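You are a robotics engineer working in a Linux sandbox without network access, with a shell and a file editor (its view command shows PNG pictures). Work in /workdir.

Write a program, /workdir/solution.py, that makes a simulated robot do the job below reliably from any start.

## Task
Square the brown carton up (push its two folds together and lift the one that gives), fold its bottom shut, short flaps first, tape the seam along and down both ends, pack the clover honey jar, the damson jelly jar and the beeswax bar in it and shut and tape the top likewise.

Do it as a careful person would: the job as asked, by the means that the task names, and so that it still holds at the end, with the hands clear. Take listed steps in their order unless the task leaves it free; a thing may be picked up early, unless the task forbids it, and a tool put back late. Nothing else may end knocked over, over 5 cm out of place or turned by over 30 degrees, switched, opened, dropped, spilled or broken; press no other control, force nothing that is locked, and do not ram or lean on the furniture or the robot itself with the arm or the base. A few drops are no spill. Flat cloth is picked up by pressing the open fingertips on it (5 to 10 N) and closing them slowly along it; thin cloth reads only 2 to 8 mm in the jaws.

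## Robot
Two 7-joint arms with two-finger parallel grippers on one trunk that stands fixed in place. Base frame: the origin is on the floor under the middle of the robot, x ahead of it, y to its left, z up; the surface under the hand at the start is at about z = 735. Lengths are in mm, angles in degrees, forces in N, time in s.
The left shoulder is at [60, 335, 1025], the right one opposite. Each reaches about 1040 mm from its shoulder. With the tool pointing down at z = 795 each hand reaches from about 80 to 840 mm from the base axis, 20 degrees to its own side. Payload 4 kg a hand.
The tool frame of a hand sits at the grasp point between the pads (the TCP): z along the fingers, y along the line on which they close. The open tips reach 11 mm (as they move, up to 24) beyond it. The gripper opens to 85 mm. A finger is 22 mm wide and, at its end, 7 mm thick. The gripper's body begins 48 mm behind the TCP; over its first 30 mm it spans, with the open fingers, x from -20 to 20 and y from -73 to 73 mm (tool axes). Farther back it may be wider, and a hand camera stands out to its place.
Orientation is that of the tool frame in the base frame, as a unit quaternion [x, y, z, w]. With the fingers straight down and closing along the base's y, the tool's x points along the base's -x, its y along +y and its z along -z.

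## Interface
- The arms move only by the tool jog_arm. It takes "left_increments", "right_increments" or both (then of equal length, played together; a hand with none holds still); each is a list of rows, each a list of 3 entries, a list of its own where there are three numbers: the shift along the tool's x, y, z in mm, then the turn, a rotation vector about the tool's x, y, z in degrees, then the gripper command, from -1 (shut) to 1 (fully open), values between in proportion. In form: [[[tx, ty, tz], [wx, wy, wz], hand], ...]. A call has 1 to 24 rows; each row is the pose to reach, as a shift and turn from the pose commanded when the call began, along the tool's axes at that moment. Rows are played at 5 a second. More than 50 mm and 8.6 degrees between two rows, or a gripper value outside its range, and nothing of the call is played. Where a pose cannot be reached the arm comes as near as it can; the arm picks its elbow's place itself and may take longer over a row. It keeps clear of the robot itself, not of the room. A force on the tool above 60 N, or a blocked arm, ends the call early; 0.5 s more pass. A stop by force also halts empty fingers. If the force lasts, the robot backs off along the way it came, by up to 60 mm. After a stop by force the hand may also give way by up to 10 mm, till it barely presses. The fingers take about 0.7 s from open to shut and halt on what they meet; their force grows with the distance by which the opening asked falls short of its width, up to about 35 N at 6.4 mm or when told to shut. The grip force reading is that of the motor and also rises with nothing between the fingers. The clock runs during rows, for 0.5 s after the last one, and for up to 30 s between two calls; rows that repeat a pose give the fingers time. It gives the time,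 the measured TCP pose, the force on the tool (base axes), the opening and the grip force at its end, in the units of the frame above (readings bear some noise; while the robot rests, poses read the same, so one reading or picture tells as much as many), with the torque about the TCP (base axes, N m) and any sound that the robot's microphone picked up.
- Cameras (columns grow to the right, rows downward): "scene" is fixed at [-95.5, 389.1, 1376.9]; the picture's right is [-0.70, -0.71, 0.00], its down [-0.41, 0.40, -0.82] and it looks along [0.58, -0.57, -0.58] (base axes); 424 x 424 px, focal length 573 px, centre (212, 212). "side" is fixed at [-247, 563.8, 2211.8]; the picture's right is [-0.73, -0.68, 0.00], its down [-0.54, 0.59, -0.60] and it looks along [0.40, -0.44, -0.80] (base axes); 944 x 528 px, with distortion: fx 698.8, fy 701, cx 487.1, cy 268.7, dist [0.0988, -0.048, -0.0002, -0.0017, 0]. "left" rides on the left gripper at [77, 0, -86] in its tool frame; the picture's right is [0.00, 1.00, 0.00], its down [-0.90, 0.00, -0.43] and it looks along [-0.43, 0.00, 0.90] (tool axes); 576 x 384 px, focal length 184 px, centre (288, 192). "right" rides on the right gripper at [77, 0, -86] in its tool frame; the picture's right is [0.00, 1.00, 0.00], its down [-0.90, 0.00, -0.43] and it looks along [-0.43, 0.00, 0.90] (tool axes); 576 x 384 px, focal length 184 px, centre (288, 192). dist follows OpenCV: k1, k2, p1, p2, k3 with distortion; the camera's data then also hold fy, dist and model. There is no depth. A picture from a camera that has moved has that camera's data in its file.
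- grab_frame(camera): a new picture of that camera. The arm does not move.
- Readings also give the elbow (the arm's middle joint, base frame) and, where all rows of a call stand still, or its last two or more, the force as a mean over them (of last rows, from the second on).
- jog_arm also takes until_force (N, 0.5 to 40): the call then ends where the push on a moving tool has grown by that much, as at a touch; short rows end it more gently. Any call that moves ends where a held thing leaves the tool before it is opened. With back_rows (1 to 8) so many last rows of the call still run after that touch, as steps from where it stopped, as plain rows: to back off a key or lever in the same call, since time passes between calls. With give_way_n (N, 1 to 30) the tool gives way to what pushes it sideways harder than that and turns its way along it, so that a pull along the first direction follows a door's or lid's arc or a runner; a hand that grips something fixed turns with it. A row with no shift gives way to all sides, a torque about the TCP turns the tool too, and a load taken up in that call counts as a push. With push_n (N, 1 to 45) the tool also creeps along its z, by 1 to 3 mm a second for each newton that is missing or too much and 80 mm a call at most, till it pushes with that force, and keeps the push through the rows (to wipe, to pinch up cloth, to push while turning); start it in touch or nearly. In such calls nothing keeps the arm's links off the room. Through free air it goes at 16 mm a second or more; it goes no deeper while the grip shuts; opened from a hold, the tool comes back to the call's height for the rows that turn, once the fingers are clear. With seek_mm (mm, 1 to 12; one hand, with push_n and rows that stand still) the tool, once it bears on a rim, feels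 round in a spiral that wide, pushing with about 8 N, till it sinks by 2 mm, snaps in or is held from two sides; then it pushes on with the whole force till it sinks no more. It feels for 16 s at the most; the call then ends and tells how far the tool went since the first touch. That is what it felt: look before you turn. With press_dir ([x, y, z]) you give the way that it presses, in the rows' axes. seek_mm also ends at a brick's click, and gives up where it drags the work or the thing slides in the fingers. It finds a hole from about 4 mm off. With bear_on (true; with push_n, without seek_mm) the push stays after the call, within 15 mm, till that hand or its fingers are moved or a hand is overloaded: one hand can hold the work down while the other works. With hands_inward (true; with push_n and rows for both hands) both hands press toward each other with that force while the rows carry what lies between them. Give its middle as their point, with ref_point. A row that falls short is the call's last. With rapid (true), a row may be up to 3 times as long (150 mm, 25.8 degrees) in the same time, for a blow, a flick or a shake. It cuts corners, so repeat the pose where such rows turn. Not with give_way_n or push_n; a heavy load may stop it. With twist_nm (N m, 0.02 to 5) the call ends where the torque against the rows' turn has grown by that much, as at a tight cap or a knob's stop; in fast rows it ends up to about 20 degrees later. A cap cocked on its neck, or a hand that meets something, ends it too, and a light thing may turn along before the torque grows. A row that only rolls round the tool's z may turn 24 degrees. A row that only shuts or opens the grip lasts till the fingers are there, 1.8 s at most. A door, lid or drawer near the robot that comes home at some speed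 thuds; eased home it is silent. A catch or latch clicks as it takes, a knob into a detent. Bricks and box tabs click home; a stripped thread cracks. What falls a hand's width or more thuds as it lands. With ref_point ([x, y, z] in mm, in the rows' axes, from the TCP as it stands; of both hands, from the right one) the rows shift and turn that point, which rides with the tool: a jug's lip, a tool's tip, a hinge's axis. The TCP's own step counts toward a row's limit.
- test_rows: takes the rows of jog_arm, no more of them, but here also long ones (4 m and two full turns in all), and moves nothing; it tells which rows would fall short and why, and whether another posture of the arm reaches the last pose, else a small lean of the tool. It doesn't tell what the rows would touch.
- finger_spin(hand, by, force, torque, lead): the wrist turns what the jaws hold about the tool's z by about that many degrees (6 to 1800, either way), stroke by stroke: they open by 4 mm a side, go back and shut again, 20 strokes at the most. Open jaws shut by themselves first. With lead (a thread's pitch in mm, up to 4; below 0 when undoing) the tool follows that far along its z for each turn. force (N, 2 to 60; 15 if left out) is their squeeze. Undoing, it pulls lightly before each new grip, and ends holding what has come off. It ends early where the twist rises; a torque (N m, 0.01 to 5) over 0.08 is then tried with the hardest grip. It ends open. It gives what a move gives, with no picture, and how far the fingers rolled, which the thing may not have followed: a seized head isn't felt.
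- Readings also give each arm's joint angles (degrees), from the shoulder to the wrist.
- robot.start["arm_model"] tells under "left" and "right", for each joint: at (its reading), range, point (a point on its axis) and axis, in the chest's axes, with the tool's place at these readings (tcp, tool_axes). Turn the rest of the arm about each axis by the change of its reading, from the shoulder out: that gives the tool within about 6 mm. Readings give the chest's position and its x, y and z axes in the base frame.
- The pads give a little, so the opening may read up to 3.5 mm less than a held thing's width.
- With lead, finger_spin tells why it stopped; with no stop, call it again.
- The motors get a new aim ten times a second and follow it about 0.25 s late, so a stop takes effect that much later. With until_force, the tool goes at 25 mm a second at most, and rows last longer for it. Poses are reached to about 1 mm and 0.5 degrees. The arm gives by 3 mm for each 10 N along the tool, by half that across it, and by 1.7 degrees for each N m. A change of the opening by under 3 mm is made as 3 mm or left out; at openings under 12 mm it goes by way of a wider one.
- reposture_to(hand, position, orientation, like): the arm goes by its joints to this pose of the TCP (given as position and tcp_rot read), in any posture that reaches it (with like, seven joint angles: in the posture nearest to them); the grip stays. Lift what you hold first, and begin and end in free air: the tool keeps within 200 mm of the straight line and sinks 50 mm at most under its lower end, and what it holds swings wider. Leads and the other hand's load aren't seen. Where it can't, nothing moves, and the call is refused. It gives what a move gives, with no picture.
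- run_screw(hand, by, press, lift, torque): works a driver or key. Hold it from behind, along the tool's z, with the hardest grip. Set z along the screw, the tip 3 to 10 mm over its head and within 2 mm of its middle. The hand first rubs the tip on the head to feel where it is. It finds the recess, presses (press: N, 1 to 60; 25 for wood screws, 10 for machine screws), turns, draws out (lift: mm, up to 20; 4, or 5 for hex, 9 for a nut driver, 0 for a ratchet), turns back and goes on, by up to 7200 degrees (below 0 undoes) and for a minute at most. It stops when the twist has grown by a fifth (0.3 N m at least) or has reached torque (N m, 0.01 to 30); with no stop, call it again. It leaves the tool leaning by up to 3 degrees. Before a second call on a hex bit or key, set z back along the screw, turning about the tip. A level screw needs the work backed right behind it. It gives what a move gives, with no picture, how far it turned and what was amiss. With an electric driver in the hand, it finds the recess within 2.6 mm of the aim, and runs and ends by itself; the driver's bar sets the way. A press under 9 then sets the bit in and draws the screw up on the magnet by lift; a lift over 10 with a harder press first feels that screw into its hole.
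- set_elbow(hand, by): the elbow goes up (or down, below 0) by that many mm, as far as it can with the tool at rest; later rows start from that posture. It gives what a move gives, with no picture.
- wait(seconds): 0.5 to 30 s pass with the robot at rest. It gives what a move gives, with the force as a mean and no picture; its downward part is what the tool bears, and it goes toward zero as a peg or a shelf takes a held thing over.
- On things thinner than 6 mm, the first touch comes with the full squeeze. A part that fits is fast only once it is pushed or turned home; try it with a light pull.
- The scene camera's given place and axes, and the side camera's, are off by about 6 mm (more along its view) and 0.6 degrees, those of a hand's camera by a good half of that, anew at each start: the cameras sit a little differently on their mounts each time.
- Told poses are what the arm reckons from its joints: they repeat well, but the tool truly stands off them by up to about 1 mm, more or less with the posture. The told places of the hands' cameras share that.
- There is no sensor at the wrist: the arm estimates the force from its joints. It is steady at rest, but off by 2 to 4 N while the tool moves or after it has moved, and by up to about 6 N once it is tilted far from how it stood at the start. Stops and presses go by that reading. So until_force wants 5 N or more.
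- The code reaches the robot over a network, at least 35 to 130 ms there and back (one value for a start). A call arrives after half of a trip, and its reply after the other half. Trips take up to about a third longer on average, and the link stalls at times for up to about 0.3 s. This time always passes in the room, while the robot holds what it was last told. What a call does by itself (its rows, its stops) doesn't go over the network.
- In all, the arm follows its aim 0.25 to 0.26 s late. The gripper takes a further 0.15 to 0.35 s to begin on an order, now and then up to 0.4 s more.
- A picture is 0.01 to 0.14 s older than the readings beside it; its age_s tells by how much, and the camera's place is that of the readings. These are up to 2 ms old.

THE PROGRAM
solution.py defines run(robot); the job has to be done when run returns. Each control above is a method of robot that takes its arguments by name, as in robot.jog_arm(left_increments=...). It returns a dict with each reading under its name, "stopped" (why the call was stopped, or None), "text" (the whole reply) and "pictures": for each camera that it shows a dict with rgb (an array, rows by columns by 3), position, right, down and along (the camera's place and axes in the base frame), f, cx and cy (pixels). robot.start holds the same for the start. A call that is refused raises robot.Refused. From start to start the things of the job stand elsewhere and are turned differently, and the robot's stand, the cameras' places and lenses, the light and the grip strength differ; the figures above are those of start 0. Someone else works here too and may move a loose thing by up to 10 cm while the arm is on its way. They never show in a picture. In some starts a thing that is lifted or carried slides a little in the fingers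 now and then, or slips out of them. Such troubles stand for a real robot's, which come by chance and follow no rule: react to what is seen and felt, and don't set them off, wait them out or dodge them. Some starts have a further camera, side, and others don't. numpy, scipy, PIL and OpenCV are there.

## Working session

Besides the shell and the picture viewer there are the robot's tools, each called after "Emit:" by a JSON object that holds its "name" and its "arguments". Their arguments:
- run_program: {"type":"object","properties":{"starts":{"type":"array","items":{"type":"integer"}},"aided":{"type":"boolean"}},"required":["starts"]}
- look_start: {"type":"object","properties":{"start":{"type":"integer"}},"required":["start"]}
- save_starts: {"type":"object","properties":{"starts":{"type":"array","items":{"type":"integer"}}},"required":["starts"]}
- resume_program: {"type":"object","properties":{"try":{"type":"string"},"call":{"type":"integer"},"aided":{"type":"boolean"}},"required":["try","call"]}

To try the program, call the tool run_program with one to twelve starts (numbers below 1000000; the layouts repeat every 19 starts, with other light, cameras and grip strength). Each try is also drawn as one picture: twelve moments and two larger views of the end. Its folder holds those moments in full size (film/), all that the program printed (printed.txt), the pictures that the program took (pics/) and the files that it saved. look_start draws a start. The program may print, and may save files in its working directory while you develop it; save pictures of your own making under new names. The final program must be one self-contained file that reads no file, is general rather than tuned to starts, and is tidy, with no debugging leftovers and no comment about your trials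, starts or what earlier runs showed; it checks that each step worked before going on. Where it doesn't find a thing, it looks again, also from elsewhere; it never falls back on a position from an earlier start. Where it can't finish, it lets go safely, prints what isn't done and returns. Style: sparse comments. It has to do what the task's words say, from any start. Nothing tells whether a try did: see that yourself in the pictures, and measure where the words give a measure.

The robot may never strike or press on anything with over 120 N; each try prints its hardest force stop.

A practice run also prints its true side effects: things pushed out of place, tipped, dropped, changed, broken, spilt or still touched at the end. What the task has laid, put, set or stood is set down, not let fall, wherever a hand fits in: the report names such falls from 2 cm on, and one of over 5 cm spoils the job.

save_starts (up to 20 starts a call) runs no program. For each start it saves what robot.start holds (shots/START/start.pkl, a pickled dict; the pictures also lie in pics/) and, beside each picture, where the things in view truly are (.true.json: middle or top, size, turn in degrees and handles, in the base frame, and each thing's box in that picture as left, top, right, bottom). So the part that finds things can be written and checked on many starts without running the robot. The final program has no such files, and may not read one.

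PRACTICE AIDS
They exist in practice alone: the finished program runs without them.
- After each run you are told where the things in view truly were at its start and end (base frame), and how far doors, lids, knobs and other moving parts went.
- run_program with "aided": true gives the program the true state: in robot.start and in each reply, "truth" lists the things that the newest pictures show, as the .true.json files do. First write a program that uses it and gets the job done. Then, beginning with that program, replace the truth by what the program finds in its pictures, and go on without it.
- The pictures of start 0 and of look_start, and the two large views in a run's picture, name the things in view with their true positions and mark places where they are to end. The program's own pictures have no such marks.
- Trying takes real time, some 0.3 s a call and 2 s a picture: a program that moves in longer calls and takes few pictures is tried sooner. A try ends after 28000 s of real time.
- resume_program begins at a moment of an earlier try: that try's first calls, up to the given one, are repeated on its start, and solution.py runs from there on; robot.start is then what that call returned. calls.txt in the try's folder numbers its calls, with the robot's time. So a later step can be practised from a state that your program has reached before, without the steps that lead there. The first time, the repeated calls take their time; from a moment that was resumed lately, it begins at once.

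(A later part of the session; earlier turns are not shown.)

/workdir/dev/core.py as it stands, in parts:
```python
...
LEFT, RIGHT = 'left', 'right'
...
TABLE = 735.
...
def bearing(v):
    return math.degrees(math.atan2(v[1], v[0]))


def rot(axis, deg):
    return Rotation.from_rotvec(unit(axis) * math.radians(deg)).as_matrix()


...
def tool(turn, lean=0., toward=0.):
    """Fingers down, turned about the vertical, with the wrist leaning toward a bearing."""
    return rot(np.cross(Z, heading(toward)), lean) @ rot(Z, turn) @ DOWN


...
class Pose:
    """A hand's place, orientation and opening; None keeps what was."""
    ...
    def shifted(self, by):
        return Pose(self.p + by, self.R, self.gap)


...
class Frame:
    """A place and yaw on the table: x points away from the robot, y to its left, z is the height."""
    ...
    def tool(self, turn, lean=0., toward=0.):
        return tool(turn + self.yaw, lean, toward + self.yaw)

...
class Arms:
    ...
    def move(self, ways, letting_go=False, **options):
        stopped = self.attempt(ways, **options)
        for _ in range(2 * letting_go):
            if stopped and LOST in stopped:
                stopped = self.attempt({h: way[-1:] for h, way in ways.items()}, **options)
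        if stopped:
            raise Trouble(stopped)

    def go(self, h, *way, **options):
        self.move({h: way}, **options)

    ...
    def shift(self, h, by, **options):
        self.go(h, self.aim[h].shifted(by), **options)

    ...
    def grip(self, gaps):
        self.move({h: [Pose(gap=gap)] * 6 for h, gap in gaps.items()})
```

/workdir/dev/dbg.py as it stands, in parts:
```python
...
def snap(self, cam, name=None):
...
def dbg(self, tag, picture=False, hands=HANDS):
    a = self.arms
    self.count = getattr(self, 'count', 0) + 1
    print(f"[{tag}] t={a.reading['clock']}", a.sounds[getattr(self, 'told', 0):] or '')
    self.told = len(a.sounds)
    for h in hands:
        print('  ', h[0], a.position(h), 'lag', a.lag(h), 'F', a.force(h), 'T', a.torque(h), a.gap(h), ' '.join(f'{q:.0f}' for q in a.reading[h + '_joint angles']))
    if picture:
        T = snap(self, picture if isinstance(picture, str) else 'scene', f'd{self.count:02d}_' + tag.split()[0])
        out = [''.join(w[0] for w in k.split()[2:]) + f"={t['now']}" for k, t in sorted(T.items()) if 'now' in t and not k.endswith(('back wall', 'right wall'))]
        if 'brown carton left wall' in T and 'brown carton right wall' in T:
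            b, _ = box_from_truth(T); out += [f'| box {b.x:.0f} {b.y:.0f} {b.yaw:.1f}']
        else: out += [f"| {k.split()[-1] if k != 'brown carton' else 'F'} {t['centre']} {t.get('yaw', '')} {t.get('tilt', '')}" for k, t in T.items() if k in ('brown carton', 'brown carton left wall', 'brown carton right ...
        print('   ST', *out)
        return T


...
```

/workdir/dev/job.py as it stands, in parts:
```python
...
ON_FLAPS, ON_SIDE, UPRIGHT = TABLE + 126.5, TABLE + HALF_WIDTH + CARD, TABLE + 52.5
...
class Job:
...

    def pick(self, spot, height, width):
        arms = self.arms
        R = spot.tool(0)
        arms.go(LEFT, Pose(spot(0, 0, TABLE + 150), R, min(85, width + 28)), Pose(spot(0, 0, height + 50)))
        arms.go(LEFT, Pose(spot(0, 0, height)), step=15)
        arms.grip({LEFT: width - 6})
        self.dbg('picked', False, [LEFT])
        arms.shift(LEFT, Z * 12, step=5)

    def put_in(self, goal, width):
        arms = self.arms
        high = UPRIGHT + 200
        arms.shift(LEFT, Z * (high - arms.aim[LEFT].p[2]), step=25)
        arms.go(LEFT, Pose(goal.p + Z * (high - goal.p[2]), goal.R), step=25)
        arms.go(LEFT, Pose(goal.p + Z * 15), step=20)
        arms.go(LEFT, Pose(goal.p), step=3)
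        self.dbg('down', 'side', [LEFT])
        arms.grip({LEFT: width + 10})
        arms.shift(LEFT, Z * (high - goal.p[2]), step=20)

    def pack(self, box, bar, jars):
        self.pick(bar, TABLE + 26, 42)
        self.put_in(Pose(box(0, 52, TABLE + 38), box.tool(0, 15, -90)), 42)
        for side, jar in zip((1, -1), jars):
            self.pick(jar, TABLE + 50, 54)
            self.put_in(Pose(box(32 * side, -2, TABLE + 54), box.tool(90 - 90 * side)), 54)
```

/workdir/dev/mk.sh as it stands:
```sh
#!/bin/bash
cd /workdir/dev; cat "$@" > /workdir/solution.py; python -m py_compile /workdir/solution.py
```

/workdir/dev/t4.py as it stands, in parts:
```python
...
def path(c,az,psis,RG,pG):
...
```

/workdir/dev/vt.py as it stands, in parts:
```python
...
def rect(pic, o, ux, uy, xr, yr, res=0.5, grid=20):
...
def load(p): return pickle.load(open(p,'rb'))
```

Emit:
{"name": "resume_program", "arguments": {"try": "033_start7", "call": 101, "aided": true}}

```text
start 7: the program ran to its end; ended at 297 s after 25 calls; force stops 0; side effects: none; picture: runs/036_start7/film.png
truly, at the start (base frame, mm): brown carton middle [412.0, -151.0, 737.0], turned -90.0 degrees; clover honey jar middle [482.0, 173.0, 768.0], turned -95.0 degrees; brown carton inside top [367.0, -151.0, 813.0], turned -90.0 degrees; damson jelly jar middle [558.0, 68.0, 768.0], turned 1.0 degrees; beeswax bar middle [346.0, 61.0, 747.0], turned 84.0 degrees; brown carton back top flap middle [500.0, -302.0, 746.0], turned to 0.0 degrees (shut 90.0, open 0.0); brown carton back wall middle [411.0, -301.0, 746.0], turned to 178.0 degrees (shut 90.0, open 0.0); brown carton back bottom flap middle [322.0, -300.0, 746.0], turned to 0.0 degrees (shut 90.0, open 0.0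); brown carton front top flap middle [501.0, -152.0, 737.0], turned to 0.0 degrees (shut 90.0, open 0.0); brown carton left top flap middle [497.0, -117.0, 743.0], turned to 0.0 degrees (shut 90.0, open 0.0); brown carton left wall middle [412.0, -116.0, 743.0], turned to 2.0 degrees (shut 90.0, open 0.0); red tape gun middle [444.0, -513.0, 764.0], turned 5.0 degrees; brown carton front bottom flap middle [323.0, -150.0, 737.0], turned to 0.0 degrees (shut 90.0, open 0.0); brown carton left bottom flap middle [327.0, -115.0, 743.0], turned to 0.0 degrees (shut 90.0, open 0.0); carton leaflet middle [759.0, -200.0, 868.0], turned -90.0 degrees
truly, at the end (base frame, mm): brown carton middle [529.0, -172.0, 787.0], turned -66.0 degrees; clover honey jar middle [482.0, 173.0, 768.0], turned -95.0 degrees; brown carton inside top [459.0, -203.0, 743.0], turned -66.0 degrees; damson jelly jar middle [558.0, 68.0, 768.0], turned 1.0 degrees; beeswax bar middle [346.0, 63.0, 747.0], turned 85.0 degrees; brown carton right top flap middle [505.0, -307.0, 872.0], turned to 0.1 degrees (shut 90.0, open 0.0); brown carton left top flap middle [414.0, -103.0, 872.0], turned to 0.0 degrees (shut 90.0, open 0.0); brown carton back top flap middle [391.0, -238.0, 876.0], turned to 0.7 degrees (shut 90.0, open 0.0); brown carton front top flap middle [529.0, -172.0, 876.0], turned to 0.9 degrees (shut 90.0, open 0.0); brown carton right wall middle [505.0, -308.0, 787.0], turned to 88.4 degrees (shut 90.0, open 0.0); brown carton left wall middle [414.0, -103.0, 787.0], turned to 88.4 degrees (shut 90.0, open 0.0); brown carton right bottom flap middle [489.0, -273.0, 741.0], turned to 89.9 degrees (shut 90.0, open 0.0); brown carton left bottom flap middle [431.0, -138.0, 741.0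], turned to 89.9 degrees (shut 90.0, open 0.0); brown carton back wall middle [390.0, -238.0, 787.0], turned to 91.6 degrees (shut 90.0, open 0.0); red tape gun middle [454.0, -522.0, 764.0], turned 12.0 degrees; brown carton back bottom flap middle [425.0, -223.0, 737.0], turned to 90.2 degrees (shut 90.0, open 0.0)
truly, parts that move: brown carton back top flap turns from 90 (shut) to 0 (open) degrees: 0 at the start, 0 to 1.2 on the way, 0.7 at the end; brown carton back wall turns from 90 (shut) to 0 (open) degrees: 178 at the start, 91.6 to 178 on the way, 91.6 at the end; brown carton back bottom flap turns from 90 (shut) to 0 (open) degrees: 0 at the start, 0 to 90.3 on the way, 90.2 at the end; brown carton front top flap turns from 90 (shut) to 0 (open) degrees: 0 at the start, 0 to 1 on the way, 0.9 at the end; brown carton left top flap turns from 90 (shut) to 0 (open) degrees: 0 at the start, 0 to 0 on the way, 0 at the end; brown carton left wall turns from 90 (shut) to 0 (open) degrees: 2 at the start, 2 to 88.4 on the way, 88.4 at the end; brown carton front bottom flap turns from 90 (shut) to 0 (open) degrees: 0 at the start, 0 to 90.2 on the way, 90.2 at the end; brown carton left bottom flap turns from 90 (shut) to 0 (open) degrees: 0 at the start, 0 to 90 on the way, 89.9 at the end
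.0 lbf=90.0 ltf=0.0 lw=88.3 rbf=90.0 rtf=0.1 | box 460 -200 26.0
[squeeze] t=263.2 
   l [392.1 -85.3 864.2] lag [-1.8  4.4 -0.9] F [-11.4  14.5  -1.3] T [-0.1 -0.4  0. ] 61.0 76 62 -2 134 -49 -91 65
   r [ 509.6 -327.7  865.5] lag [ 3.4 -7.7  0.4] F [  4.7 -10.2  -2. ] T [0.1 0.7 0. ] 60.7 -75 112 -98 94 38 65 150
   ST bbf=90.3 btf=1.1 fbf=90.2 ftf=0.9 lbf=90.0 ltf=0.0 lw=88.4 rbf=90.0 rtf=0.1 | box 461 -202 26.0
[rolled] t=268.8 
   l [ 436.1 -118.8  835. ] lag [-0.8  5.1 -1.5] F [-6.3 15.9  1.1] T [ 0.  -0.3  0.5] 61.0 -8 68 -60 108 32 3 22
   r [ 491.4 -382.2  836. ] lag [ 1.2 -7.6 -0.5] F [  0.8 -13.2  -0.5] T [0.1 0.3 0.1] 60.7 -54 81 -70 69 22 92 88
   ST bbf=90.3 btf=0.7 fbf=90.2 ftf=0.9 lbf=90.0 ltf=0.0 lw=88.4 rbf=90.0 rtf=0.1 | box 460 -252 11.9
[free] t=275.5 
   l [430.7 -95.8 819.8] lag [-0.1 -0.2  0.3] F [-2.7  4.7 -0.7] T [-0.4 -0.3  0.4] 59.9 -11 70 -59 111 34 1 24
   r [ 496.3 -402.9  819.7] lag [0.1 0.1 0.2] F [ 0.3  2.6 -0.9] T [-0.1  0.6  0.4] 59.9 -53 83 -68 64 23 95 91
   ST bbf=90.3 btf=0.7 fbf=90.2 ftf=0.9 lbf=90.0 ltf=0.0 lw=88.3 rbf=90.0 rtf=0.1 | box 460 -251 12.7
[squeeze] t=282.5 
   l [ 424.2 -121.   817.9] lag [1.6 6.  0.8] F [-8.3 14.8 -0.2] T [-0.6 -0.4  0.5] 61.0 63 70 2 130 -22 -98 67
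   r [ 478.  -385.3  817.8] lag [ 2.2 -7.7  0.7] F [  2.4 -10.6   0. ] T [-0.4  0.5  0.3] 60.7 -91 116 -89 102 43 57 152
   ST bbf=90.3 btf=0.7 fbf=90.2 ftf=0.9 lbf=90.0 ltf=0.0 lw=88.4 rbf=90.0 rtf=0.1 | box 462 -252 11.6
[rolled] t=289.5 
   l [407.7 -81.1 808.4] lag [-1.4  6.3 -2.1] F [-9.7 14.7  0.6] T [ 0.1 -0.5  0.7] 61.0 -0 59 -42 126 24 -28 17
   r [ 519.  -326.1  811. ] lag [ 1.6 -6.5  0.5] F [  4.  -11.9  -0.3] T [0.1 0.6 0.6] 61.0 -39 85 -68 56 25 100 94
   ST bbf=90.3 btf=0.7 fbf=90.2 ftf=0.9 lbf=89.9 ltf=0.0 lw=88.4 rbf=89.9 rtf=0.1 | box 460 -205 24.0
[free] t=294.6 
   l [396.4 -61.3 794.2] lag [-0.4 -0.2  0.7] F [-4.   2.9 -1.6] T [-0.4 -0.6  0.3] 59.9 -2 62 -40 129 26 -32 19
   r [ 529.7 -345.4  793.8] lag [0.  0.5 0.3] F [-2.3  1.  -1.5] T [0.1 0.5 0.2] 59.9 -38 87 -67 50 26 103 98
   ST bbf=90.2 btf=0.7 fbf=90.2 ftf=0.9 lbf=89.9 ltf=0.0 lw=88.4 rbf=89.9 rtf=0.1 | box 460 -206 23.9
[upright] t=297.0 
   l [ 387.5  -52.3 1022.1] lag [-1.1 -0.5  0.2] F [-2.5  3.6 -1.1] T [-0.4 -0.2  0.1] 59.9 -12 18 -64 116 13 18 9
   r [ 531.5 -357.9 1022.8] lag [0.1 0.3 0.9] F [-0.3 -0.1 -1.3] T [0.1 0.5 0.2] 59.9 -46 62 -78 58 21 103 97
   ST bbf=90.2 btf=0.7 fbf=90.2 ftf=0.9 lbf=89.9 ltf=0.0 lw=88.4 rbf=89.9 rtf=0.1 | box 460 -206 23.9
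```

```bash
cd /workdir; tail -3 runs/036_start7/calls.txt | cut -c1-200; cd dev
python - <<'E'
s=open('dbg.py').read()
s=s.replace("""' '.join(f'{q:.0f}' for q in a.reading[h + '_joint angles']))""","""' '.join(f'{q:.0f}' for q in a.reading[h + '_joint angles']), 'ez', a.reading[h + '_elbow'][2])""")
s=s.replace("""        print('   ST', *out)""","""        out += [f"| {k.split()[0]} {t['centre']} {t.get('yaw', '')} {t.get('tilt', '')}" for k, t in T.items() if k.endswith(('jar', 'bar', 'gun'))]
        print('   ST', *out)""")
open('dbg.py','w').write(s)
E
cat > r6.py <<'E'


def run(robot):
    j = Job(robot); a = j.arms
    box = Frame(460, -206, 24)
    a.move({RIGHT: [Pose((420, -480, 1080), tool(0), 85)], LEFT: [Pose((450, 100, 1080), tool(0), 85)]})
    j.pack(box, Frame(346, 63, 85), [Frame(482, 173, 90), Frame(558, 68, 90)])
    j.dbg('packed', 'side')
E
./mk.sh core.py job.py dbg.py r6.py
```

```text
124 294.7 s grab_frame
125 297.0 s jog_arm
126 297.1 s grab_frame
```

Emit:
{"name": "resume_program", "arguments": {"try": "036_start7", "call": 126, "aided": true}}

```text
start 7: the program crashed; ended at 316 s after 7 calls; force stops 0; side effects: porch wax is still touched; picture: runs/037_start7/film.png
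truly, at the start (base frame, mm): brown carton middle [412.0, -151.0, 737.0], turned -90.0 degrees; clover honey jar middle [482.0, 173.0, 768.0], turned -95.0 degrees; brown carton inside top [367.0, -151.0, 813.0], turned -90.0 degrees; damson jelly jar middle [558.0, 68.0, 768.0], turned 1.0 degrees; beeswax bar middle [346.0, 61.0, 747.0], turned 84.0 degrees; brown carton back top flap middle [500.0, -302.0, 746.0], turned to 0.0 degrees (shut 90.0, open 0.0); brown carton back wall middle [411.0, -301.0, 746.0], turned to 178.0 degrees (shut 90.0, open 0.0); brown carton back bottom flap middle [322.0, -300.0, 746.0], turned to 0.0 degrees (shut 90.0, open 0.0); brown carton front top flap middle [501.0, -152.0, 737.0], turned to 0.0 degrees (shut 90.0, open 0.0); brown carton left top flap middle [497.0, -117.0, 743.0], turned to 0.0 degrees (shut 90.0, open 0.0); brown carton left wall middle [412.0, -116.0, 743.0], turned to 2.0 degrees (shut 90.0, open 0.0); red tape gun middle [444.0, -513.0, 764.0], turned 5.0 degrees; brown carton front bottom flap middle [323.0, -150.0, 737.0], turned to 0.0 degrees (shut 90.0, open 0.0); brown carton left bottom flap middle [327.0, -115.0, 743.0], turned to 0.0 degrees (shut 90.0, open 0.0); carton leaflet middle [759.0, -200.0, 868.0], turned -90.0 degrees
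truly, at the end (base frame, mm): brown carton middle [529.0, -172.0, 787.0], turned -66.0 degrees; clover honey jar middle [482.0, 173.0, 768.0], turned -95.0 degrees; damson jelly jar middle [558.0, 68.0, 768.0], turned 1.0 degrees; beeswax bar middle [434.0, -144.0, 975.0], turned 27.0 degrees; brown carton left top flap middle [414.0, -103.0, 872.0], turned to 0.0 degrees (shut 90.0, open 0.0); brown carton front top flap middle [529.0, -172.0, 876.0], turned to 0.9 degrees (shut 90.0, open 0.0); brown carton back top flap middle [391.0, -238.0, 876.0], turned to 0.7 degrees (shut 90.0, open 0.0); brown carton left wall middle [414.0, -103.0, 787.0], turned to 88.4 degrees (shut 90.0, open 0.0); brown carton right top flap middle [505.0, -307.0, 872.0], turned to 0.1 degrees (shut 90.0, open 0.0); brown carton back wall middle [390.0, -238.0, 787.0], turned to 91.6 degrees (shut 90.0, open 0.0); brown carton left bottom flap middle [431.0, -138.0, 741.0], turned to 89.9 degrees (shut 90.0, open 0.0); brown carton front bottom flap middle [494.0, -188.0, 737.0], turned to 90.2 degrees (shut 90.0, open 0.0); brown carton back bottom flap middle [425.0, -223.0, 737.0], turned to 90.2 degrees (shut 90.0, open 0.0); brown carton right wall middle [505.0, -308.0, 787.0], turned to 88.4 degrees (shut 90.0, open 0.0); brown carton right bottom flap middle [489.0, -273.0, 741.0], turned to 89.9 degrees (shut 90.0, open 0.0); red tape gun middle [454.0, -522.0, 764.0], turned 12.0 degrees
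truly, parts that move: brown carton back top flap turns from 90 (shut) to 0 (open) degrees: 0 at the start, 0 to 1.2 on the way, 0.7 at the end; brown carton back wall turns from 90 (shut) to 0 (open) degrees: 178 at the start, 91.6 to 178 on the way, 91.6 at the end; brown carton back bottom flap turns from 90 (shut) to 0 (open) degrees: 0 at the start, 0 to 90.3 on the way, 90.2 at the end; brown carton front top flap turns from 90 (shut) to 0 (open) degrees: 0 at the start, 0 to 1 on the way, 0.9 at the end; brown carton left top flap turns from 90 (shut) to 0 (open) degrees: 0 at the start, 0 to 0 on the way, 0 at the end; brown carton left wall turns from 90 (shut) to 0 (open) degrees: 2 at the start, 2 to 88.4 on the way, 88.4 at the end; brown carton front bottom flap turns from 90 (shut) to 0 (open) degrees: 0 at the start, 0 to 90.2 on the way, 90.2 at the end; brown carton left bottom flap turns from 90 (shut) to 0 (open) degrees: 0 at the start, 0 to 90 on the way, 89.9 at the end
[picked] t=308.8 
   l [346.4  63.1 760.5] lag [ 0.4  0.1 -0.5] F [-0.7  1.   0.8] T [-0.1 -0.   0.1] 42.2 16 46 -39 116 50 36 5 ez 1319.8
   NOTE ['left hand out of reach, approached as far as the arm can: row 10 (row 10: joint 6 at its end (1 is at the shoulder); short by 12.0 mm and 3.0 degrees)']
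Traceback (most recent call last):
  File "solution.py", line 577, in run
    j.pack(box, Frame(346, 63, 85), [Frame(482, 173, 90), Frame(558, 68, 90)])
    ~~~~~~^^^^^^^^^^^^^^^^^^^^^^^^^^^^^^^^^^^^^^^^^^^^^^^^^^^^^^^^^^^^^^^^^^^^
  File "solution.py", line 518, in pack
    self.put_in(Pose(box(0, 52, TABLE + 38), box.tool(0, 15, -90)), 42)
    ~~~~~~~~~~~^^^^^^^^^^^^^^^^^^^^^^^^^^^^^^^^^^^^^^^^^^^^^^^^^^^^^^^^
  File "solution.py", line 509, in put_in
    arms.go(LEFT, Pose(goal.p + Z * (high - goal.p[2]), goal.R), step=25)
    ~~~~~~~^^^^^^^^^^^^^^^^^^^^^^^^^^^^^^^^^^^^^^^^^^^^^^^^^^^^^^^^^^^^^^
  File "solution.py", line 217, in go
    self.move({h: way}, **options)
    ~~~~~~~~~^^^^^^^^^^^^^^^^^^^^^
  File "solution.py", line 214, in move
    raise Trouble(stopped)
<run_path>.Trouble: the left hand is out of reach
```

```bash
cd /workdir/dev; python - <<'E'
s=open('job.py').read()
a=s.index("    def put_in(")
s=s[:a]+'''    def put_in(self, box, x, y, height, turn, lean, width):
        arms = self.arms
        over = box(x, min(y, 20), UPRIGHT + 200)
        high = Pose(over, tool(turn + box.yaw, 12, bearing((60, 335, 0) - over)))
        inside = Pose(box(x, min(y, 20), TABLE + 140), box.tool(turn))
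        goal = Pose(box(x, y, height), box.tool(turn, lean, -90))
        arms.shift(LEFT, Z * (over[2] - arms.aim[LEFT].p[2]), step=25)
        arms.go(LEFT, high, step=25)
        arms.go(LEFT, inside, inside.shifted(-Z * 55), goal.shifted(Z * 15), step=15, turn=4)
        arms.go(LEFT, goal, step=3)
        self.dbg('down', 'side', [LEFT])
        arms.grip({LEFT: width + 10})
        arms.go(LEFT, goal.shifted(Z * 30), inside, high, step=20)

    def pack(self, box, bar, jars):
        self.pick(bar, TABLE + 26, 42)
        self.put_in(box, 0, 50, TABLE + 36, 0, 10, 42)
        for side, jar in zip((1, -1), jars):
            self.pick(jar, TABLE + 50, 54)
            self.put_in(box, 32 * side, -2, TABLE + 54, 90 - 90 * side, 0, 54)
'''
open('job.py','w').write(s)
E
./mk.sh core.py job.py dbg.py r6.py
```

```text
(no output)
```

Emit:
{"name": "resume_program", "arguments": {"try": "036_start7", "call": 126, "aided": true}}

```text
start 7: the program ran to its end; ended at 376 s after 35 calls; force stops 0; side effects: none; picture: runs/038_start7/film.png
truly, at the start (base frame, mm): brown carton middle [412.0, -151.0, 737.0], turned -90.0 degrees; clover honey jar middle [482.0, 173.0, 768.0], turned -95.0 degrees; brown carton inside top [367.0, -151.0, 813.0], turned -90.0 degrees; damson jelly jar middle [558.0, 68.0, 768.0], turned 1.0 degrees; beeswax bar middle [346.0, 61.0, 747.0], turned 84.0 degrees; brown carton back top flap middle [500.0, -302.0, 746.0], turned to 0.0 degrees (shut 90.0, open 0.0); brown carton back wall middle [411.0, -301.0, 746.0], turned to 178.0 degrees (shut 90.0, open 0.0); brown carton back bottom flap middle [322.0, -300.0, 746.0], turned to 0.0 degrees (shut 90.0, open 0.0); brown carton front top flap middle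 [501.0, -152.0, 737.0], turned to 0.0 degrees (shut 90.0, open 0.0); brown carton left top flap middle [497.0, -117.0, 743.0], turned to 0.0 degrees (shut 90.0, open 0.0); brown carton left wall middle [412.0, -116.0, 743.0], turned to 2.0 degrees (shut 90.0, open 0.0); red tape gun middle [444.0, -513.0, 764.0], turned 5.0 degrees; brown carton front bottom flap middle [323.0, -150.0, 737.0], turned to 0.0 degrees (shut 90.0, open 0.0); brown carton left bottom flap middle [327.0, -115.0, 743.0], turned to 0.0 degrees (shut 90.0, open 0.0); carton leaflet middle [759.0, -200.0, 868.0], turned -90.0 degrees
truly, at the end (base frame, mm): brown carton middle [514.0, -171.0, 787.0], turned -66.0 degrees; clover honey jar middle [492.0, -190.0, 771.0], turned -150.0 degrees; brown carton inside top [444.0, -202.0, 743.0], turned -66.0 degrees; damson jelly jar middle [444.0, -215.0, 774.0], turned 110.0 degrees; beeswax bar middle [429.0, -161.0, 754.0], turned 24.0 degrees; brown carton front top flap middle [515.0, -170.0, 876.0], turned to -1.4 degrees (shut 90.0, open 0.0); brown carton right top flap middle [491.0, -306.0, 872.0], turned to 0.1 degrees (shut 90.0, open 0.0); brown carton left top flap middle [399.0, -102.0, 872.0], turned to 0.0 degrees (shut 90.0, open 0.0); brown carton back top flap middle [396.0, -228.0, 807.0], turned to 145.3 degrees (shut 90.0, open 0.0); brown carton back wall middle [376.0, -237.0, 787.0], turned to 91.6 degrees (shut 90.0, open 0.0); brown carton right wall middle [491.0, -306.0, 787.0], turned to 88.4 degrees (shut 90.0, open 0.0); brown carton left wall middle [399.0, -102.0, 787.0], turned to 88.4 degrees (shut 90.0, open 0.0); brown carton back bottom flap middle [411.0, -222.0, 737.0], turned to 90.3 degrees (shut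 90.0, open 0.0); brown carton right bottom flap middle [475.0, -271.0, 741.0], turned to 89.9 degrees (shut 90.0, open 0.0); brown carton front bottom flap middle [480.0, -186.0, 737.0], turned to 90.0 degrees (shut 90.0, open 0.0); brown carton left bottom flap middle [416.0, -136.0, 741.0], turned to 89.9 degrees (shut 90.0, open 0.0)
truly, parts that move: brown carton back top flap turns from 90 (shut) to 0 (open) degrees: 0 at the start, 0 to 159.9 on the way, 145.3 at the end; brown carton back wall turns from 90 (shut) to 0 (open) degrees: 178 at the start, 91.6 to 178 on the way, 91.6 at the end; brown carton back bottom flap turns from 90 (shut) to 0 (open) degrees: 0 at the start, 0 to 90.3 on the way, 90.3 at the end; brown carton front top flap turns from 90 (shut) to 0 (open) degrees: 0 at the start, -7.3 to 0.9 on the way, -1.4 at the end; brown carton left top flap turns from 90 (shut) to 0 (open) degrees: 0 at the start, 0 to 0 on the way, 0 at the end; brown carton left wall turns from 90 (shut) to 0 (open) degrees: 2 at the start, 2 to 88.4 on the way, 88.4 at the end; brown carton front bottom flap turns from 90 (shut) to 0 (open) degrees: 0 at the start, 0 to 90.2 on the way, 90 at the end; brown carton left bottom flap turns from 90 (shut) to 0 (open) degrees: 0 at the start, 0 to 90 on the way, 89.9 at the end
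[picked] t=309.0 
   l [346.5  63.  760.4] lag [ 0.5  0.  -0.6] F [-1.1  1.7  1.1] T [-0.3 -0.2  0.1] 42.2 16 46 -40 116 50 37 5 ez 1318.9
[down] t=321.0 
   l [ 448.4 -170.3  808.3] lag [  8.7 -10.   37.3] F [ 5.1 -5.7 49.6] T [-1.8  2.4  0.7] 42.2 35 73 -58 42 48 89 85 ez 1150.0
   ST bbf=90.2 btf=29.0 fbf=90.2 ftf=-2.6 lbf=89.9 ltf=0.0 lw=88.4 rbf=89.9 rtf=0.1 | box 458 -202 23.7 | clover [482.0, 173.0, 768.0] -95.0 0 | damson [558.0, 68.0, 768.0] 1.0 0 | beeswax [448.0, -165.0, 792.0] 25.0 9
[picked] t=333.4 
   l [481.9 173.1 784.5] lag [-0.1  0.1 -0.5] F [-0.3  1.2  1.7] T [0. 0. 0.] 53.6 -8 49 -45 104 47 48 29 ez 1302.0
[down] t=345.7 
   l [ 498.5 -195.8  823. ] lag [ 8.5 -1.  34. ] F [-5.6 10.9 42.9] T [ 0.4 -1.5  0.4] 53.6 36 71 -55 44 55 81 83 ez 1170.2
   ST bbf=90.2 btf=26.4 fbf=90.2 ftf=-1.3 lbf=89.9 ltf=0.0 lw=88.4 rbf=89.9 rtf=0.1 | box 458 -198 24.0 | clover [500.0, -196.0, 807.0] -160.0 4 | damson [558.0, 68.0, 768.0] 1.0 0 | beeswax [455.0, -150.0, 754.0] 24.0 0
[picked] t=357.9 
   l [558.1  67.8 784.7] lag [ 0.1 -0.2 -0.3] F [-0.1  1.8  0.3] T [-0.3 -0.1 -0. ] 54.0 5 59 -46 79 45 61 31 ez 1243.1
[down] t=370.2 
   l [ 431.7 -220.9  792.6] lag [ 0.1 -0.1  3.6] F [-4.   0.9  7.9] T [ 0.2 -0.7 -0. ] 54.0 48 64 -23 49 23 70 -91 ez 1208.9
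   ST bbf=90.3 btf=153.9 fbf=90.0 ftf=-5.5 lbf=90.0 ltf=0.0 lw=88.4 rbf=89.9 rtf=0.1 | box 440 -204 22.3 | clover [487.0, -193.0, 771.0] -153.0 0 | damson [433.0, -221.0, 777.0] 115.0 14 | beeswax [426.0, -161.0, 754.0] 22.0 0
[packed] t=375.9 
   l [ 432.4 -220.9  987.6] lag [ 0.8 -0.1  0.1] F [-0.9  0.4 -0.8] T [-0.1 -0.1  0.1] 64.4 45 46 -26 53 21 73 -90 ez 1319.0
   r [ 420.1 -479.5 1078.9] lag [ 0.1  0.5 -1.1] F [ 0.4 -2.   0.4] T [0.3 0.2 0.1] 85.1 -70 49 -106 87 48 104 152 ez 1306.1
   ST bbf=90.3 btf=145.3 fbf=90.0 ftf=-1.4 lbf=89.9 ltf=0.0 lw=88.4 rbf=89.9 rtf=0.1 | box 445 -204 24.3 | clover [492.0, -190.0, 771.0] -150.0 0 | damson [444.0, -215.0, 774.0] 110.0 4 | beeswax [429.0, -161.0, 754.0] 24.0 0
```

```bash
cd /workdir; ls runs/038_start7; python - <<'E'
import cv2,glob,numpy as np
fs=sorted(glob.glob('runs/038_start7/d*.png'))
ims=[cv2.resize(cv2.imread(f)[170:370,380:580],(440,440),interpolation=cv2.INTER_CUBIC) for f in fs]
cv2.imwrite('v/a.png',np.vstack([np.hstack(ims[:2]),np.hstack(ims[2:4])]))
E
```

```text
calls.txt
d02_down.pkl
d02_down.png
d04_down.pkl
d04_down.png
d06_down.pkl
d06_down.png
d07_packed.pkl
d07_packed.png
film
film.png
pics
printed.txt
solution.py
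```

View /workdir/v/a.png

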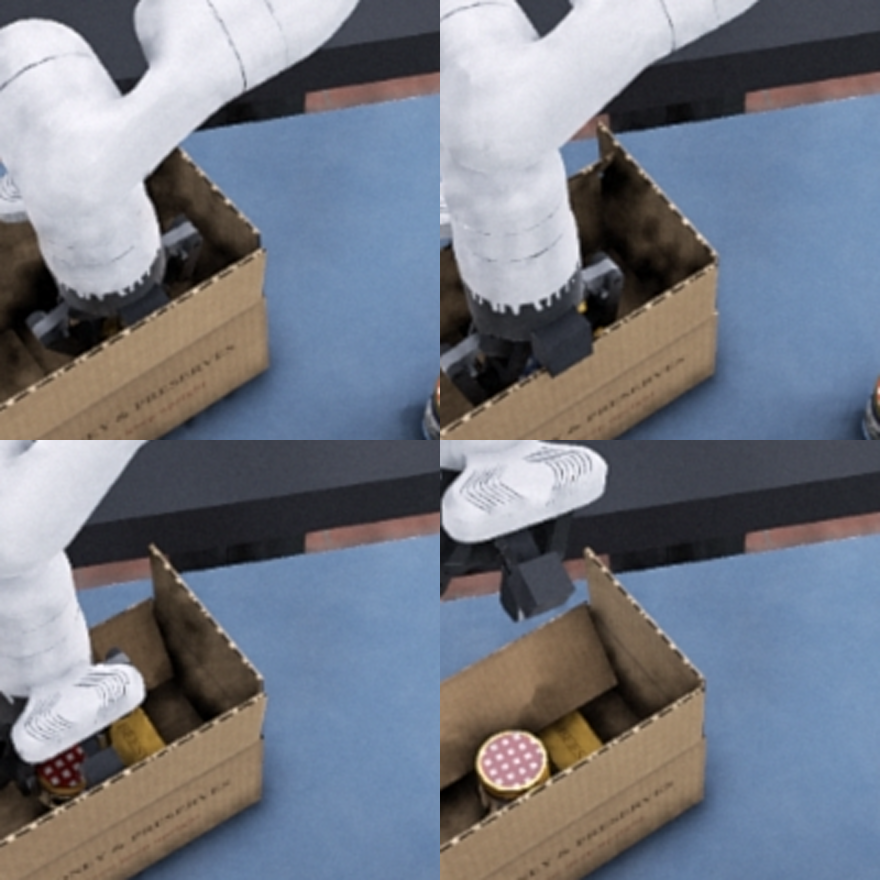

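```bash
cd /workdir/dev
python - <<'E'
import pickle,numpy as np
S=pickle.load(open('/workdir/shots/7/start.pkl','rb'))
print(S['arm_model']['left']['range'],S['arm_model']['right']['range'])
E
python - <<'E'
s=open('/workdir/dev/job.py').read()
a=s.index("    def pick(")
s=s[:a]+'''    def pick(self, spot, height, width, lean):
        """Takes a thing that lies along the spot's x; the wrist leans toward the hand's camera."""
        arms = self.arms
        R = spot.tool(0, lean, 180)
        arms.go(LEFT, Pose(spot(0, 0, TABLE + 150), R, min(85, width + 28)), Pose(spot(0, 0, height + 50)))
        arms.go(LEFT, Pose(spot(0, 0, height)), step=15)
        arms.grip({LEFT: width - 6})
        self.dbg('picked', False, [LEFT])
        arms.shift(LEFT, Z * 12, step=5)

    def put_in(self, box, y, height, turn, lean, width):
        arms = self.arms
        goal = Pose(box(0, y, height), box.tool(turn, lean, turn + 180))
        over = box(0, y * .7, UPRIGHT + 200)
        high = Pose(over, rot(box.R @ X, -10) @ goal.R)
        rim = Pose(box(0, y * .8, TABLE + 160), goal.R)
        arms.shift(LEFT, Z * (over[2] - arms.aim[LEFT].p[2]), step=25)
        arms.go(LEFT, high, step=25)
        arms.go(LEFT, rim, goal.shifted(Z * 50), step=15, turn=4)
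        self.dbg('half', 'side', [LEFT])
        arms.go(LEFT, goal.shifted(Z * 10), step=8)
        arms.go(LEFT, goal, step=3)
        self.dbg('down', 'side', [LEFT])
        arms.grip({LEFT: width + 7})
        arms.go(LEFT, goal.shifted(Z * 50), rim, high, step=20)

    def pack(self, box, bar, jars):
        for side, jar in zip((1, -1), jars):
            self.pick(jar, TABLE + 52, 54, 7)
            self.put_in(box, 76 * side, TABLE + 59.5, 180 - 90 * side, 7, 54)
        self.pick(bar, TABLE + 27, 42, -8)
        self.put_in(box, 0, TABLE + 34.5, 90, -8, 42)
'''
open('/workdir/dev/job.py','w').write(s)
E
cat > r6.py <<'E'


def run(robot):
    j = Job(robot); a = j.arms
    box = Frame(460, -206, 24)
    a.move({RIGHT: [Pose((420, -480, 1080), tool(0), 85)], LEFT: [Pose((450, 100, 1080), tool(0), 85)]})
    a.move({RIGHT: [Pose((420, -230, 1050), tool(-180, 40, -90), 85)], LEFT: [Pose((420, -110, 1000), tool(0), 62)]})
    j.snap('right', 'cube1')
    a.move({LEFT: [Pose((420, -110, 1000), tool(90), 62)]})
    j.snap('right', 'cube2')
    a.move({RIGHT: [Pose((400, -560, 1080), tool(0), 85)], LEFT: [Pose((450, 100, 1080), tool(0), 85)]})
    j.pack(box, Frame(346, 63, 85), [Frame(482, 173, 150), Frame(558, 68, 180)])
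    j.dbg('packed', 'side')
E
sed -i 's/tool(-180, 40, -90)/tool(90 - 360, 40, -90)/; s/(420, -230, 1050)/(420, -290, 1050)/' r6.py
./mk.sh core.py job.py dbg.py r6.py
```

```text
[[-175.0, 175.0], [-126.0, 126.0], [-175.0, 175.0], [2.0, 145.0], [-175.0, 175.0], [-117.0, 117.0], [-175.0, 175.0]] [[-175.0, 175.0], [-126.0, 126.0], [-175.0, 175.0], [2.0, 145.0], [-175.0, 175.0], [-117.0, 117.0], [-175.0, 175.0]]
```

```bash
cd /workdir/dev; python - <<'E'
s=open('/workdir/dev/job.py').read()
a=s.index("    def pick(")
s=s[:a]+'''    def pick(self, spot, height, width, lean):
        """Takes a thing that lies along the spot's x, with the wrist leaning that way."""
        arms = self.arms
        R = spot.tool(0, lean, 0)
        arms.go(LEFT, Pose(spot(0, 0, TABLE + 150), R, min(85, width + 28)), Pose(spot(0, 0, height + 50)))
        arms.go(LEFT, Pose(spot(0, 0, height)), step=15)
        arms.grip({LEFT: width - 6})
        self.dbg('picked', False, [LEFT])
        arms.shift(LEFT, Z * 12, step=5)

    def put_in(self, box, y, height, lean, width):
        arms = self.arms
        goal = Pose(box(0, y, height), box.tool(90, lean, 90))
        high = Pose(box(0, y * .7, UPRIGHT + 200), box.tool(90, max(lean, 3), 90))
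        rim = Pose(box(0, y * .8, TABLE + 160), goal.R)
        arms.shift(LEFT, Z * (high.p[2] - arms.aim[LEFT].p[2]), step=25)
        arms.go(LEFT, high, step=25)
        arms.go(LEFT, rim, goal.shifted(Z * 50), step=15, turn=4)
        self.dbg('half', False, [LEFT])
        arms.go(LEFT, goal.shifted(Z * 10), step=8)
        arms.go(LEFT, goal, step=3)
        self.dbg('down', 'side', [LEFT])
        arms.grip({LEFT: width + 7})
        arms.go(LEFT, goal.shifted(Z * 50), rim, high, step=20)

    def pack(self, box, bar, jars):
        for y, lean, jar in zip((76, -76), (-7, 40), jars):
            self.pick(jar, TABLE + 52, 54, lean)
            self.put_in(box, y, TABLE + 59.5, lean, 54)
        self.pick(bar, TABLE + 28, 42, 15)
        self.put_in(box, 0, TABLE + 35.5, 15, 42)
'''
open('/workdir/dev/job.py','w').write(s)
E
cat > r6.py <<'E'


def run(robot):
    j = Job(robot); a = j.arms
    box = Frame(460, -206, 24)
    a.move({RIGHT: [Pose((420, -400, 1020), tool(-90, 80, -90), 85)], LEFT: [Pose((450, 0, 1050), tool(0), 85)]})
    a.move({RIGHT: [Pose((420, -250, 1000))], LEFT: [Pose((420, -110, 1000), tool(0), 62)]})
    j.snap('right', 'cube1')
    a.move({LEFT: [Pose((420, -100, 1000), tool(90), 62)]})
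    j.snap('right', 'cube2')
    a.move({RIGHT: [Pose((400, -560, 1080), tool(0), 85)], LEFT: [Pose((450, 100, 1080), tool(0), 85)]})
    j.pack(box, Frame(346, 63, 85), [Frame(482, 173, 120), Frame(558, 68, 90)])
    j.dbg('packed', 'side')
E
./mk.sh core.py job.py dbg.py r6.py
```

```text
(no output)
```

Emit:
{"name": "resume_program", "arguments": {"try": "036_start7", "call": 126, "aided": true}}

```text
start 7: the program ran to its end; ended at 393 s after 43 calls; force stops 0; side effects: clover honey jar was let fall 2 cm into its place; picture: runs/039_start7/film.png
truly, at the start (base frame, mm): brown carton middle [412.0, -151.0, 737.0], turned -90.0 degrees; clover honey jar middle [482.0, 173.0, 768.0], turned -95.0 degrees; brown carton inside top [367.0, -151.0, 813.0], turned -90.0 degrees; damson jelly jar middle [558.0, 68.0, 768.0], turned 1.0 degrees; beeswax bar middle [346.0, 61.0, 747.0], turned 84.0 degrees; brown carton back top flap middle [500.0, -302.0, 746.0], turned to 0.0 degrees (shut 90.0, open 0.0); brown carton back wall middle [411.0, -301.0, 746.0], turned to 178.0 degrees (shut 90.0, open 0.0); brown carton back bottom flap middle [322.0, -300.0, 746.0], turned to 0.0 degrees (shut 90.0, open 0.0); brown carton front top flap middle [501.0, -152.0, 737.0], turned to 0.0 degrees (shut 90.0, open 0.0); brown carton left top flap middle [497.0, -117.0, 743.0], turned to 0.0 degrees (shut 90.0, open 0.0); brown carton left wall middle [412.0, -116.0, 743.0], turned to 2.0 degrees (shut 90.0, open 0.0); red tape gun middle [444.0, -513.0, 764.0], turned 5.0 degrees; brown carton front bottom flap middle [323.0, -150.0, 737.0], turned to 0.0 degrees (shut 90.0, open 0.0); brown carton left bottom flap middle [327.0,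 -115.0, 743.0], turned to 0.0 degrees (shut 90.0, open 0.0); carton leaflet middle [759.0, -200.0, 868.0], turned -90.0 degrees
truly, at the end (base frame, mm): brown carton middle [529.0, -172.0, 787.0], turned -66.0 degrees; clover honey jar middle [431.0, -139.0, 775.0], turned -100.0 degrees; brown carton inside top [459.0, -204.0, 743.0], turned -66.0 degrees; damson jelly jar middle [492.0, -275.0, 775.0], turned 25.0 degrees; beeswax bar middle [461.0, -206.0, 754.0], turned 114.0 degrees; brown carton front top flap middle [529.0, -173.0, 876.0], turned to 0.9 degrees (shut 90.0, open 0.0); brown carton back top flap middle [391.0, -238.0, 876.0], turned to 0.7 degrees (shut 90.0, open 0.0); brown carton left top flap middle [417.0, -110.0, 872.0], turned to 10.2 degrees (shut 90.0, open 0.0); brown carton right top flap middle [505.0, -308.0, 872.0], turned to 0.0 degrees (shut 90.0, open 0.0); brown carton back wall middle [390.0, -239.0, 787.0], turned to 91.6 degrees (shut 90.0, open 0.0); brown carton right wall middle [505.0, -308.0, 787.0], turned to 88.4 degrees (shut 90.0, open 0.0); brown carton left wall middle [414.0, -103.0, 787.0], turned to 88.4 degrees (shut 90.0, open 0.0); brown carton front bottom flap middle [494.0, -188.0, 737.0], turned to 90.2 degrees (shut 90.0, open 0.0); brown carton back bottom flap middle [425.0, -223.0, 737.0], turned to 90.2 degrees (shut 90.0, open 0.0); brown carton right bottom flap middle [489.0, -273.0, 741.0], turned to 89.9 degrees (shut 90.0, open 0.0); brown carton left bottom flap middle [431.0, -138.0, 741.0], turned to 89.9 degrees (shut 90.0, open 0.0)
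truly, parts that move: brown carton back top flap turns from 90 (shut) to 0 (open) degrees: 0 at the start, 0 to 0.7 on the way, 0.7 at the end; brown carton back wall turns from 90 (shut) to 0 (open) degrees: 178 at the start, 91.6 to 178 on the way, 91.6 at the end; brown carton back bottom flap turns from 90 (shut) to 0 (open) degrees: 0 at the start, 0 to 90.2 on the way, 90.2 at the end; brown carton front top flap turns from 90 (shut) to 0 (open) degrees: 0 at the start, 0 to 0.9 on the way, 0.9 at the end; brown carton left top flap turns from 90 (shut) to 0 (open) degrees: 0 at the start, 0 to 35.2 on the way, 10.2 at the end; brown carton left wall turns from 90 (shut) to 0 (open) degrees: 2 at the start, 2 to 88.4 on the way, 88.4 at the end; brown carton front bottom flap turns from 90 (shut) to 0 (open) degrees: 0 at the start, 0 to 90.2 on the way, 90.2 at the end; brown carton left bottom flap turns from 90 (shut) to 0 (open) degrees: 0 at the start, 0 to 89.9 on the way, 89.9 at the end
[picked] t=319.9 
   l [481.9 172.9 786.6] lag [-0.1 -0.1 -0.4] F [-1.   0.4  1.5] T [-0.2 -0.2  0.1] 54.0 -0 49 -38 98 40 54 4 ez 1303.9
[half] t=329.5 
   l [ 429.5 -136.3  844.1] lag [ 0.4  0.3 -0.4] F [-0.9 -0.5 -0.9] T [-0.1 -0.2  0. ] 54.0 37 60 -40 57 35 80 -6 ez 1237.9
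[down] t=332.6 
   l [ 431.  -139.2  808. ] lag [ 1.9 -2.6 13.5] F [-0.6  1.1 20.4] T [0.3 0.3 0.2] 54.0 38 63 -39 57 36 78 -6 ez 1218.0
   ST bbf=90.2 btf=0.7 fbf=90.2 ftf=0.9 lbf=89.9 ltf=35.2 lw=88.4 rbf=89.9 rtf=0.1 | box 453 -192 23.9 | clover [431.0, -139.0, 790.0] -101.0 2 | damson [558.0, 68.0, 768.0] 1.0 0 | beeswax [346.0, 63.0, 747.0] 85.0 0
[picked] t=345.5 
   l [557.8  67.6 786.3] lag [-0.2 -0.4 -0.7] F [-3.4  2.7  3.4] T [-0.  -0.5  0.5] 53.6 -26 73 -64 94 36 33 56 ez 1155.0
[half] t=355.9 
   l [ 492.1 -274.4  844. ] lag [ 1.2  1.  -0.5] F [-3.7  2.8 -1.5] T [-0.2 -0.4  0.3] 53.6 37 53 -24 83 35 9 -12 ez 1283.0
[down] t=359.6 
   l [ 491.9 -275.9  794.3] lag [ 1.  -0.5 -0.2] F [-3.3  2.1 -0.3] T [ 0.  -0.2  0.2] 53.6 40 57 -19 84 35 3 -13 ez 1258.1
   ST bbf=90.2 btf=0.7 fbf=90.2 ftf=0.9 lbf=89.9 ltf=10.2 lw=88.4 rbf=89.9 rtf=0.0 | box 460 -206 23.9 | clover [431.0, -139.0, 775.0] -100.0 0 | damson [492.0, -276.0, 777.0] 25.0 0 | beeswax [346.0, 63.0, 747.0] 85.0 0
[picked] t=372.2 
   l [346.5  62.7 763. ] lag [ 0.5 -0.3  0. ] F [-3.2  0.1  3.8] T [ 0.  -0.3  0.1] 42.2 7 43 -35 125 44 14 19 ez 1333.0
[half] t=383.6 
   l [ 460.9 -206.1  820.9] lag [ 0.9 -0.1  0.4] F [-1.3  1.7  0.8] T [-0.1 -0.1  0. ] 42.2 34 57 -38 71 38 48 -9 ez 1257.0
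[down] t=386.6 
   l [ 460.9 -206.2  770.5] lag [ 0.9 -0.2 -0. ] F [-2.4  2.   0.4] T [-0.2 -0.3  0.1] 42.2 35 61 -35 72 39 43 -11 ez 1233.9
   ST bbf=90.2 btf=0.7 fbf=90.2 ftf=0.9 lbf=89.9 ltf=10.2 lw=88.4 rbf=89.9 rtf=0.0 | box 460 -206 23.9 | clover [431.0, -139.0, 775.0] -100.0 0 | damson [492.0, -275.0, 775.0] 25.0 0 | beeswax [461.0, -206.0, 755.0] 114.0 0
[packed] t=392.8 
   l [ 461.2 -205.1  986.7] lag [ 1.2  0.9 -0.8] F [-0.8  1.9  1.7] T [-0.3 -0.2 -0. ] 49.2 34 48 -42 57 30 70 -3 ez 1311.0
   r [ 399.7 -559.4 1078.9] lag [-0.3  0.6 -1.1] F [ 0.1 -1.4 -2.2] T [0.2 0.2 0.3] 85.1 -77 53 -109 83 53 109 161 ez 1281.9
   ST bbf=90.2 btf=0.7 fbf=90.2 ftf=0.9 lbf=89.9 ltf=10.2 lw=88.4 rbf=89.9 rtf=0.0 | box 460 -206 23.9 | clover [431.0, -139.0, 775.0] -100.0 0 | damson [492.0, -275.0, 775.0] 25.0 0 | beeswax [461.0, -206.0, 754.0] 114.0 0
```

```bash
cd /workdir; python - <<'E'
import cv2,glob,numpy as np,sys
sys.path.insert(0,'dev')
from vt import *
r='runs/039_start7/'
a=load(r+'cube1.pkl'); b=load(r+'cube2.pkl')
p=a['pic']; 
for k in ('position','right','down','along'): p[k]=np.array(p[k]); b['pic'][k]=np.array(b['pic'][k])
o=np.array(a['last']['left_position'])
i1=rect(p,o,X,Z,(-130,90),(-30,200),res=.5)
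i2=rect(b['pic'],np.array(b['last']['left_position']),X,Z,(-110,110),(-30,200),res=.5)
fs=sorted(glob.glob(r+'d*down.png'))
ims=[cv2.resize(cv2.imread(f)[130:350,360:580],(440,440),interpolation=cv2.INTER_CUBIC) for f in fs]
cv2.imwrite('v/a.png',np.vstack([np.hstack([i1,i2]),np.hstack(ims[:2])]))
E
```

```text
(no output)
```

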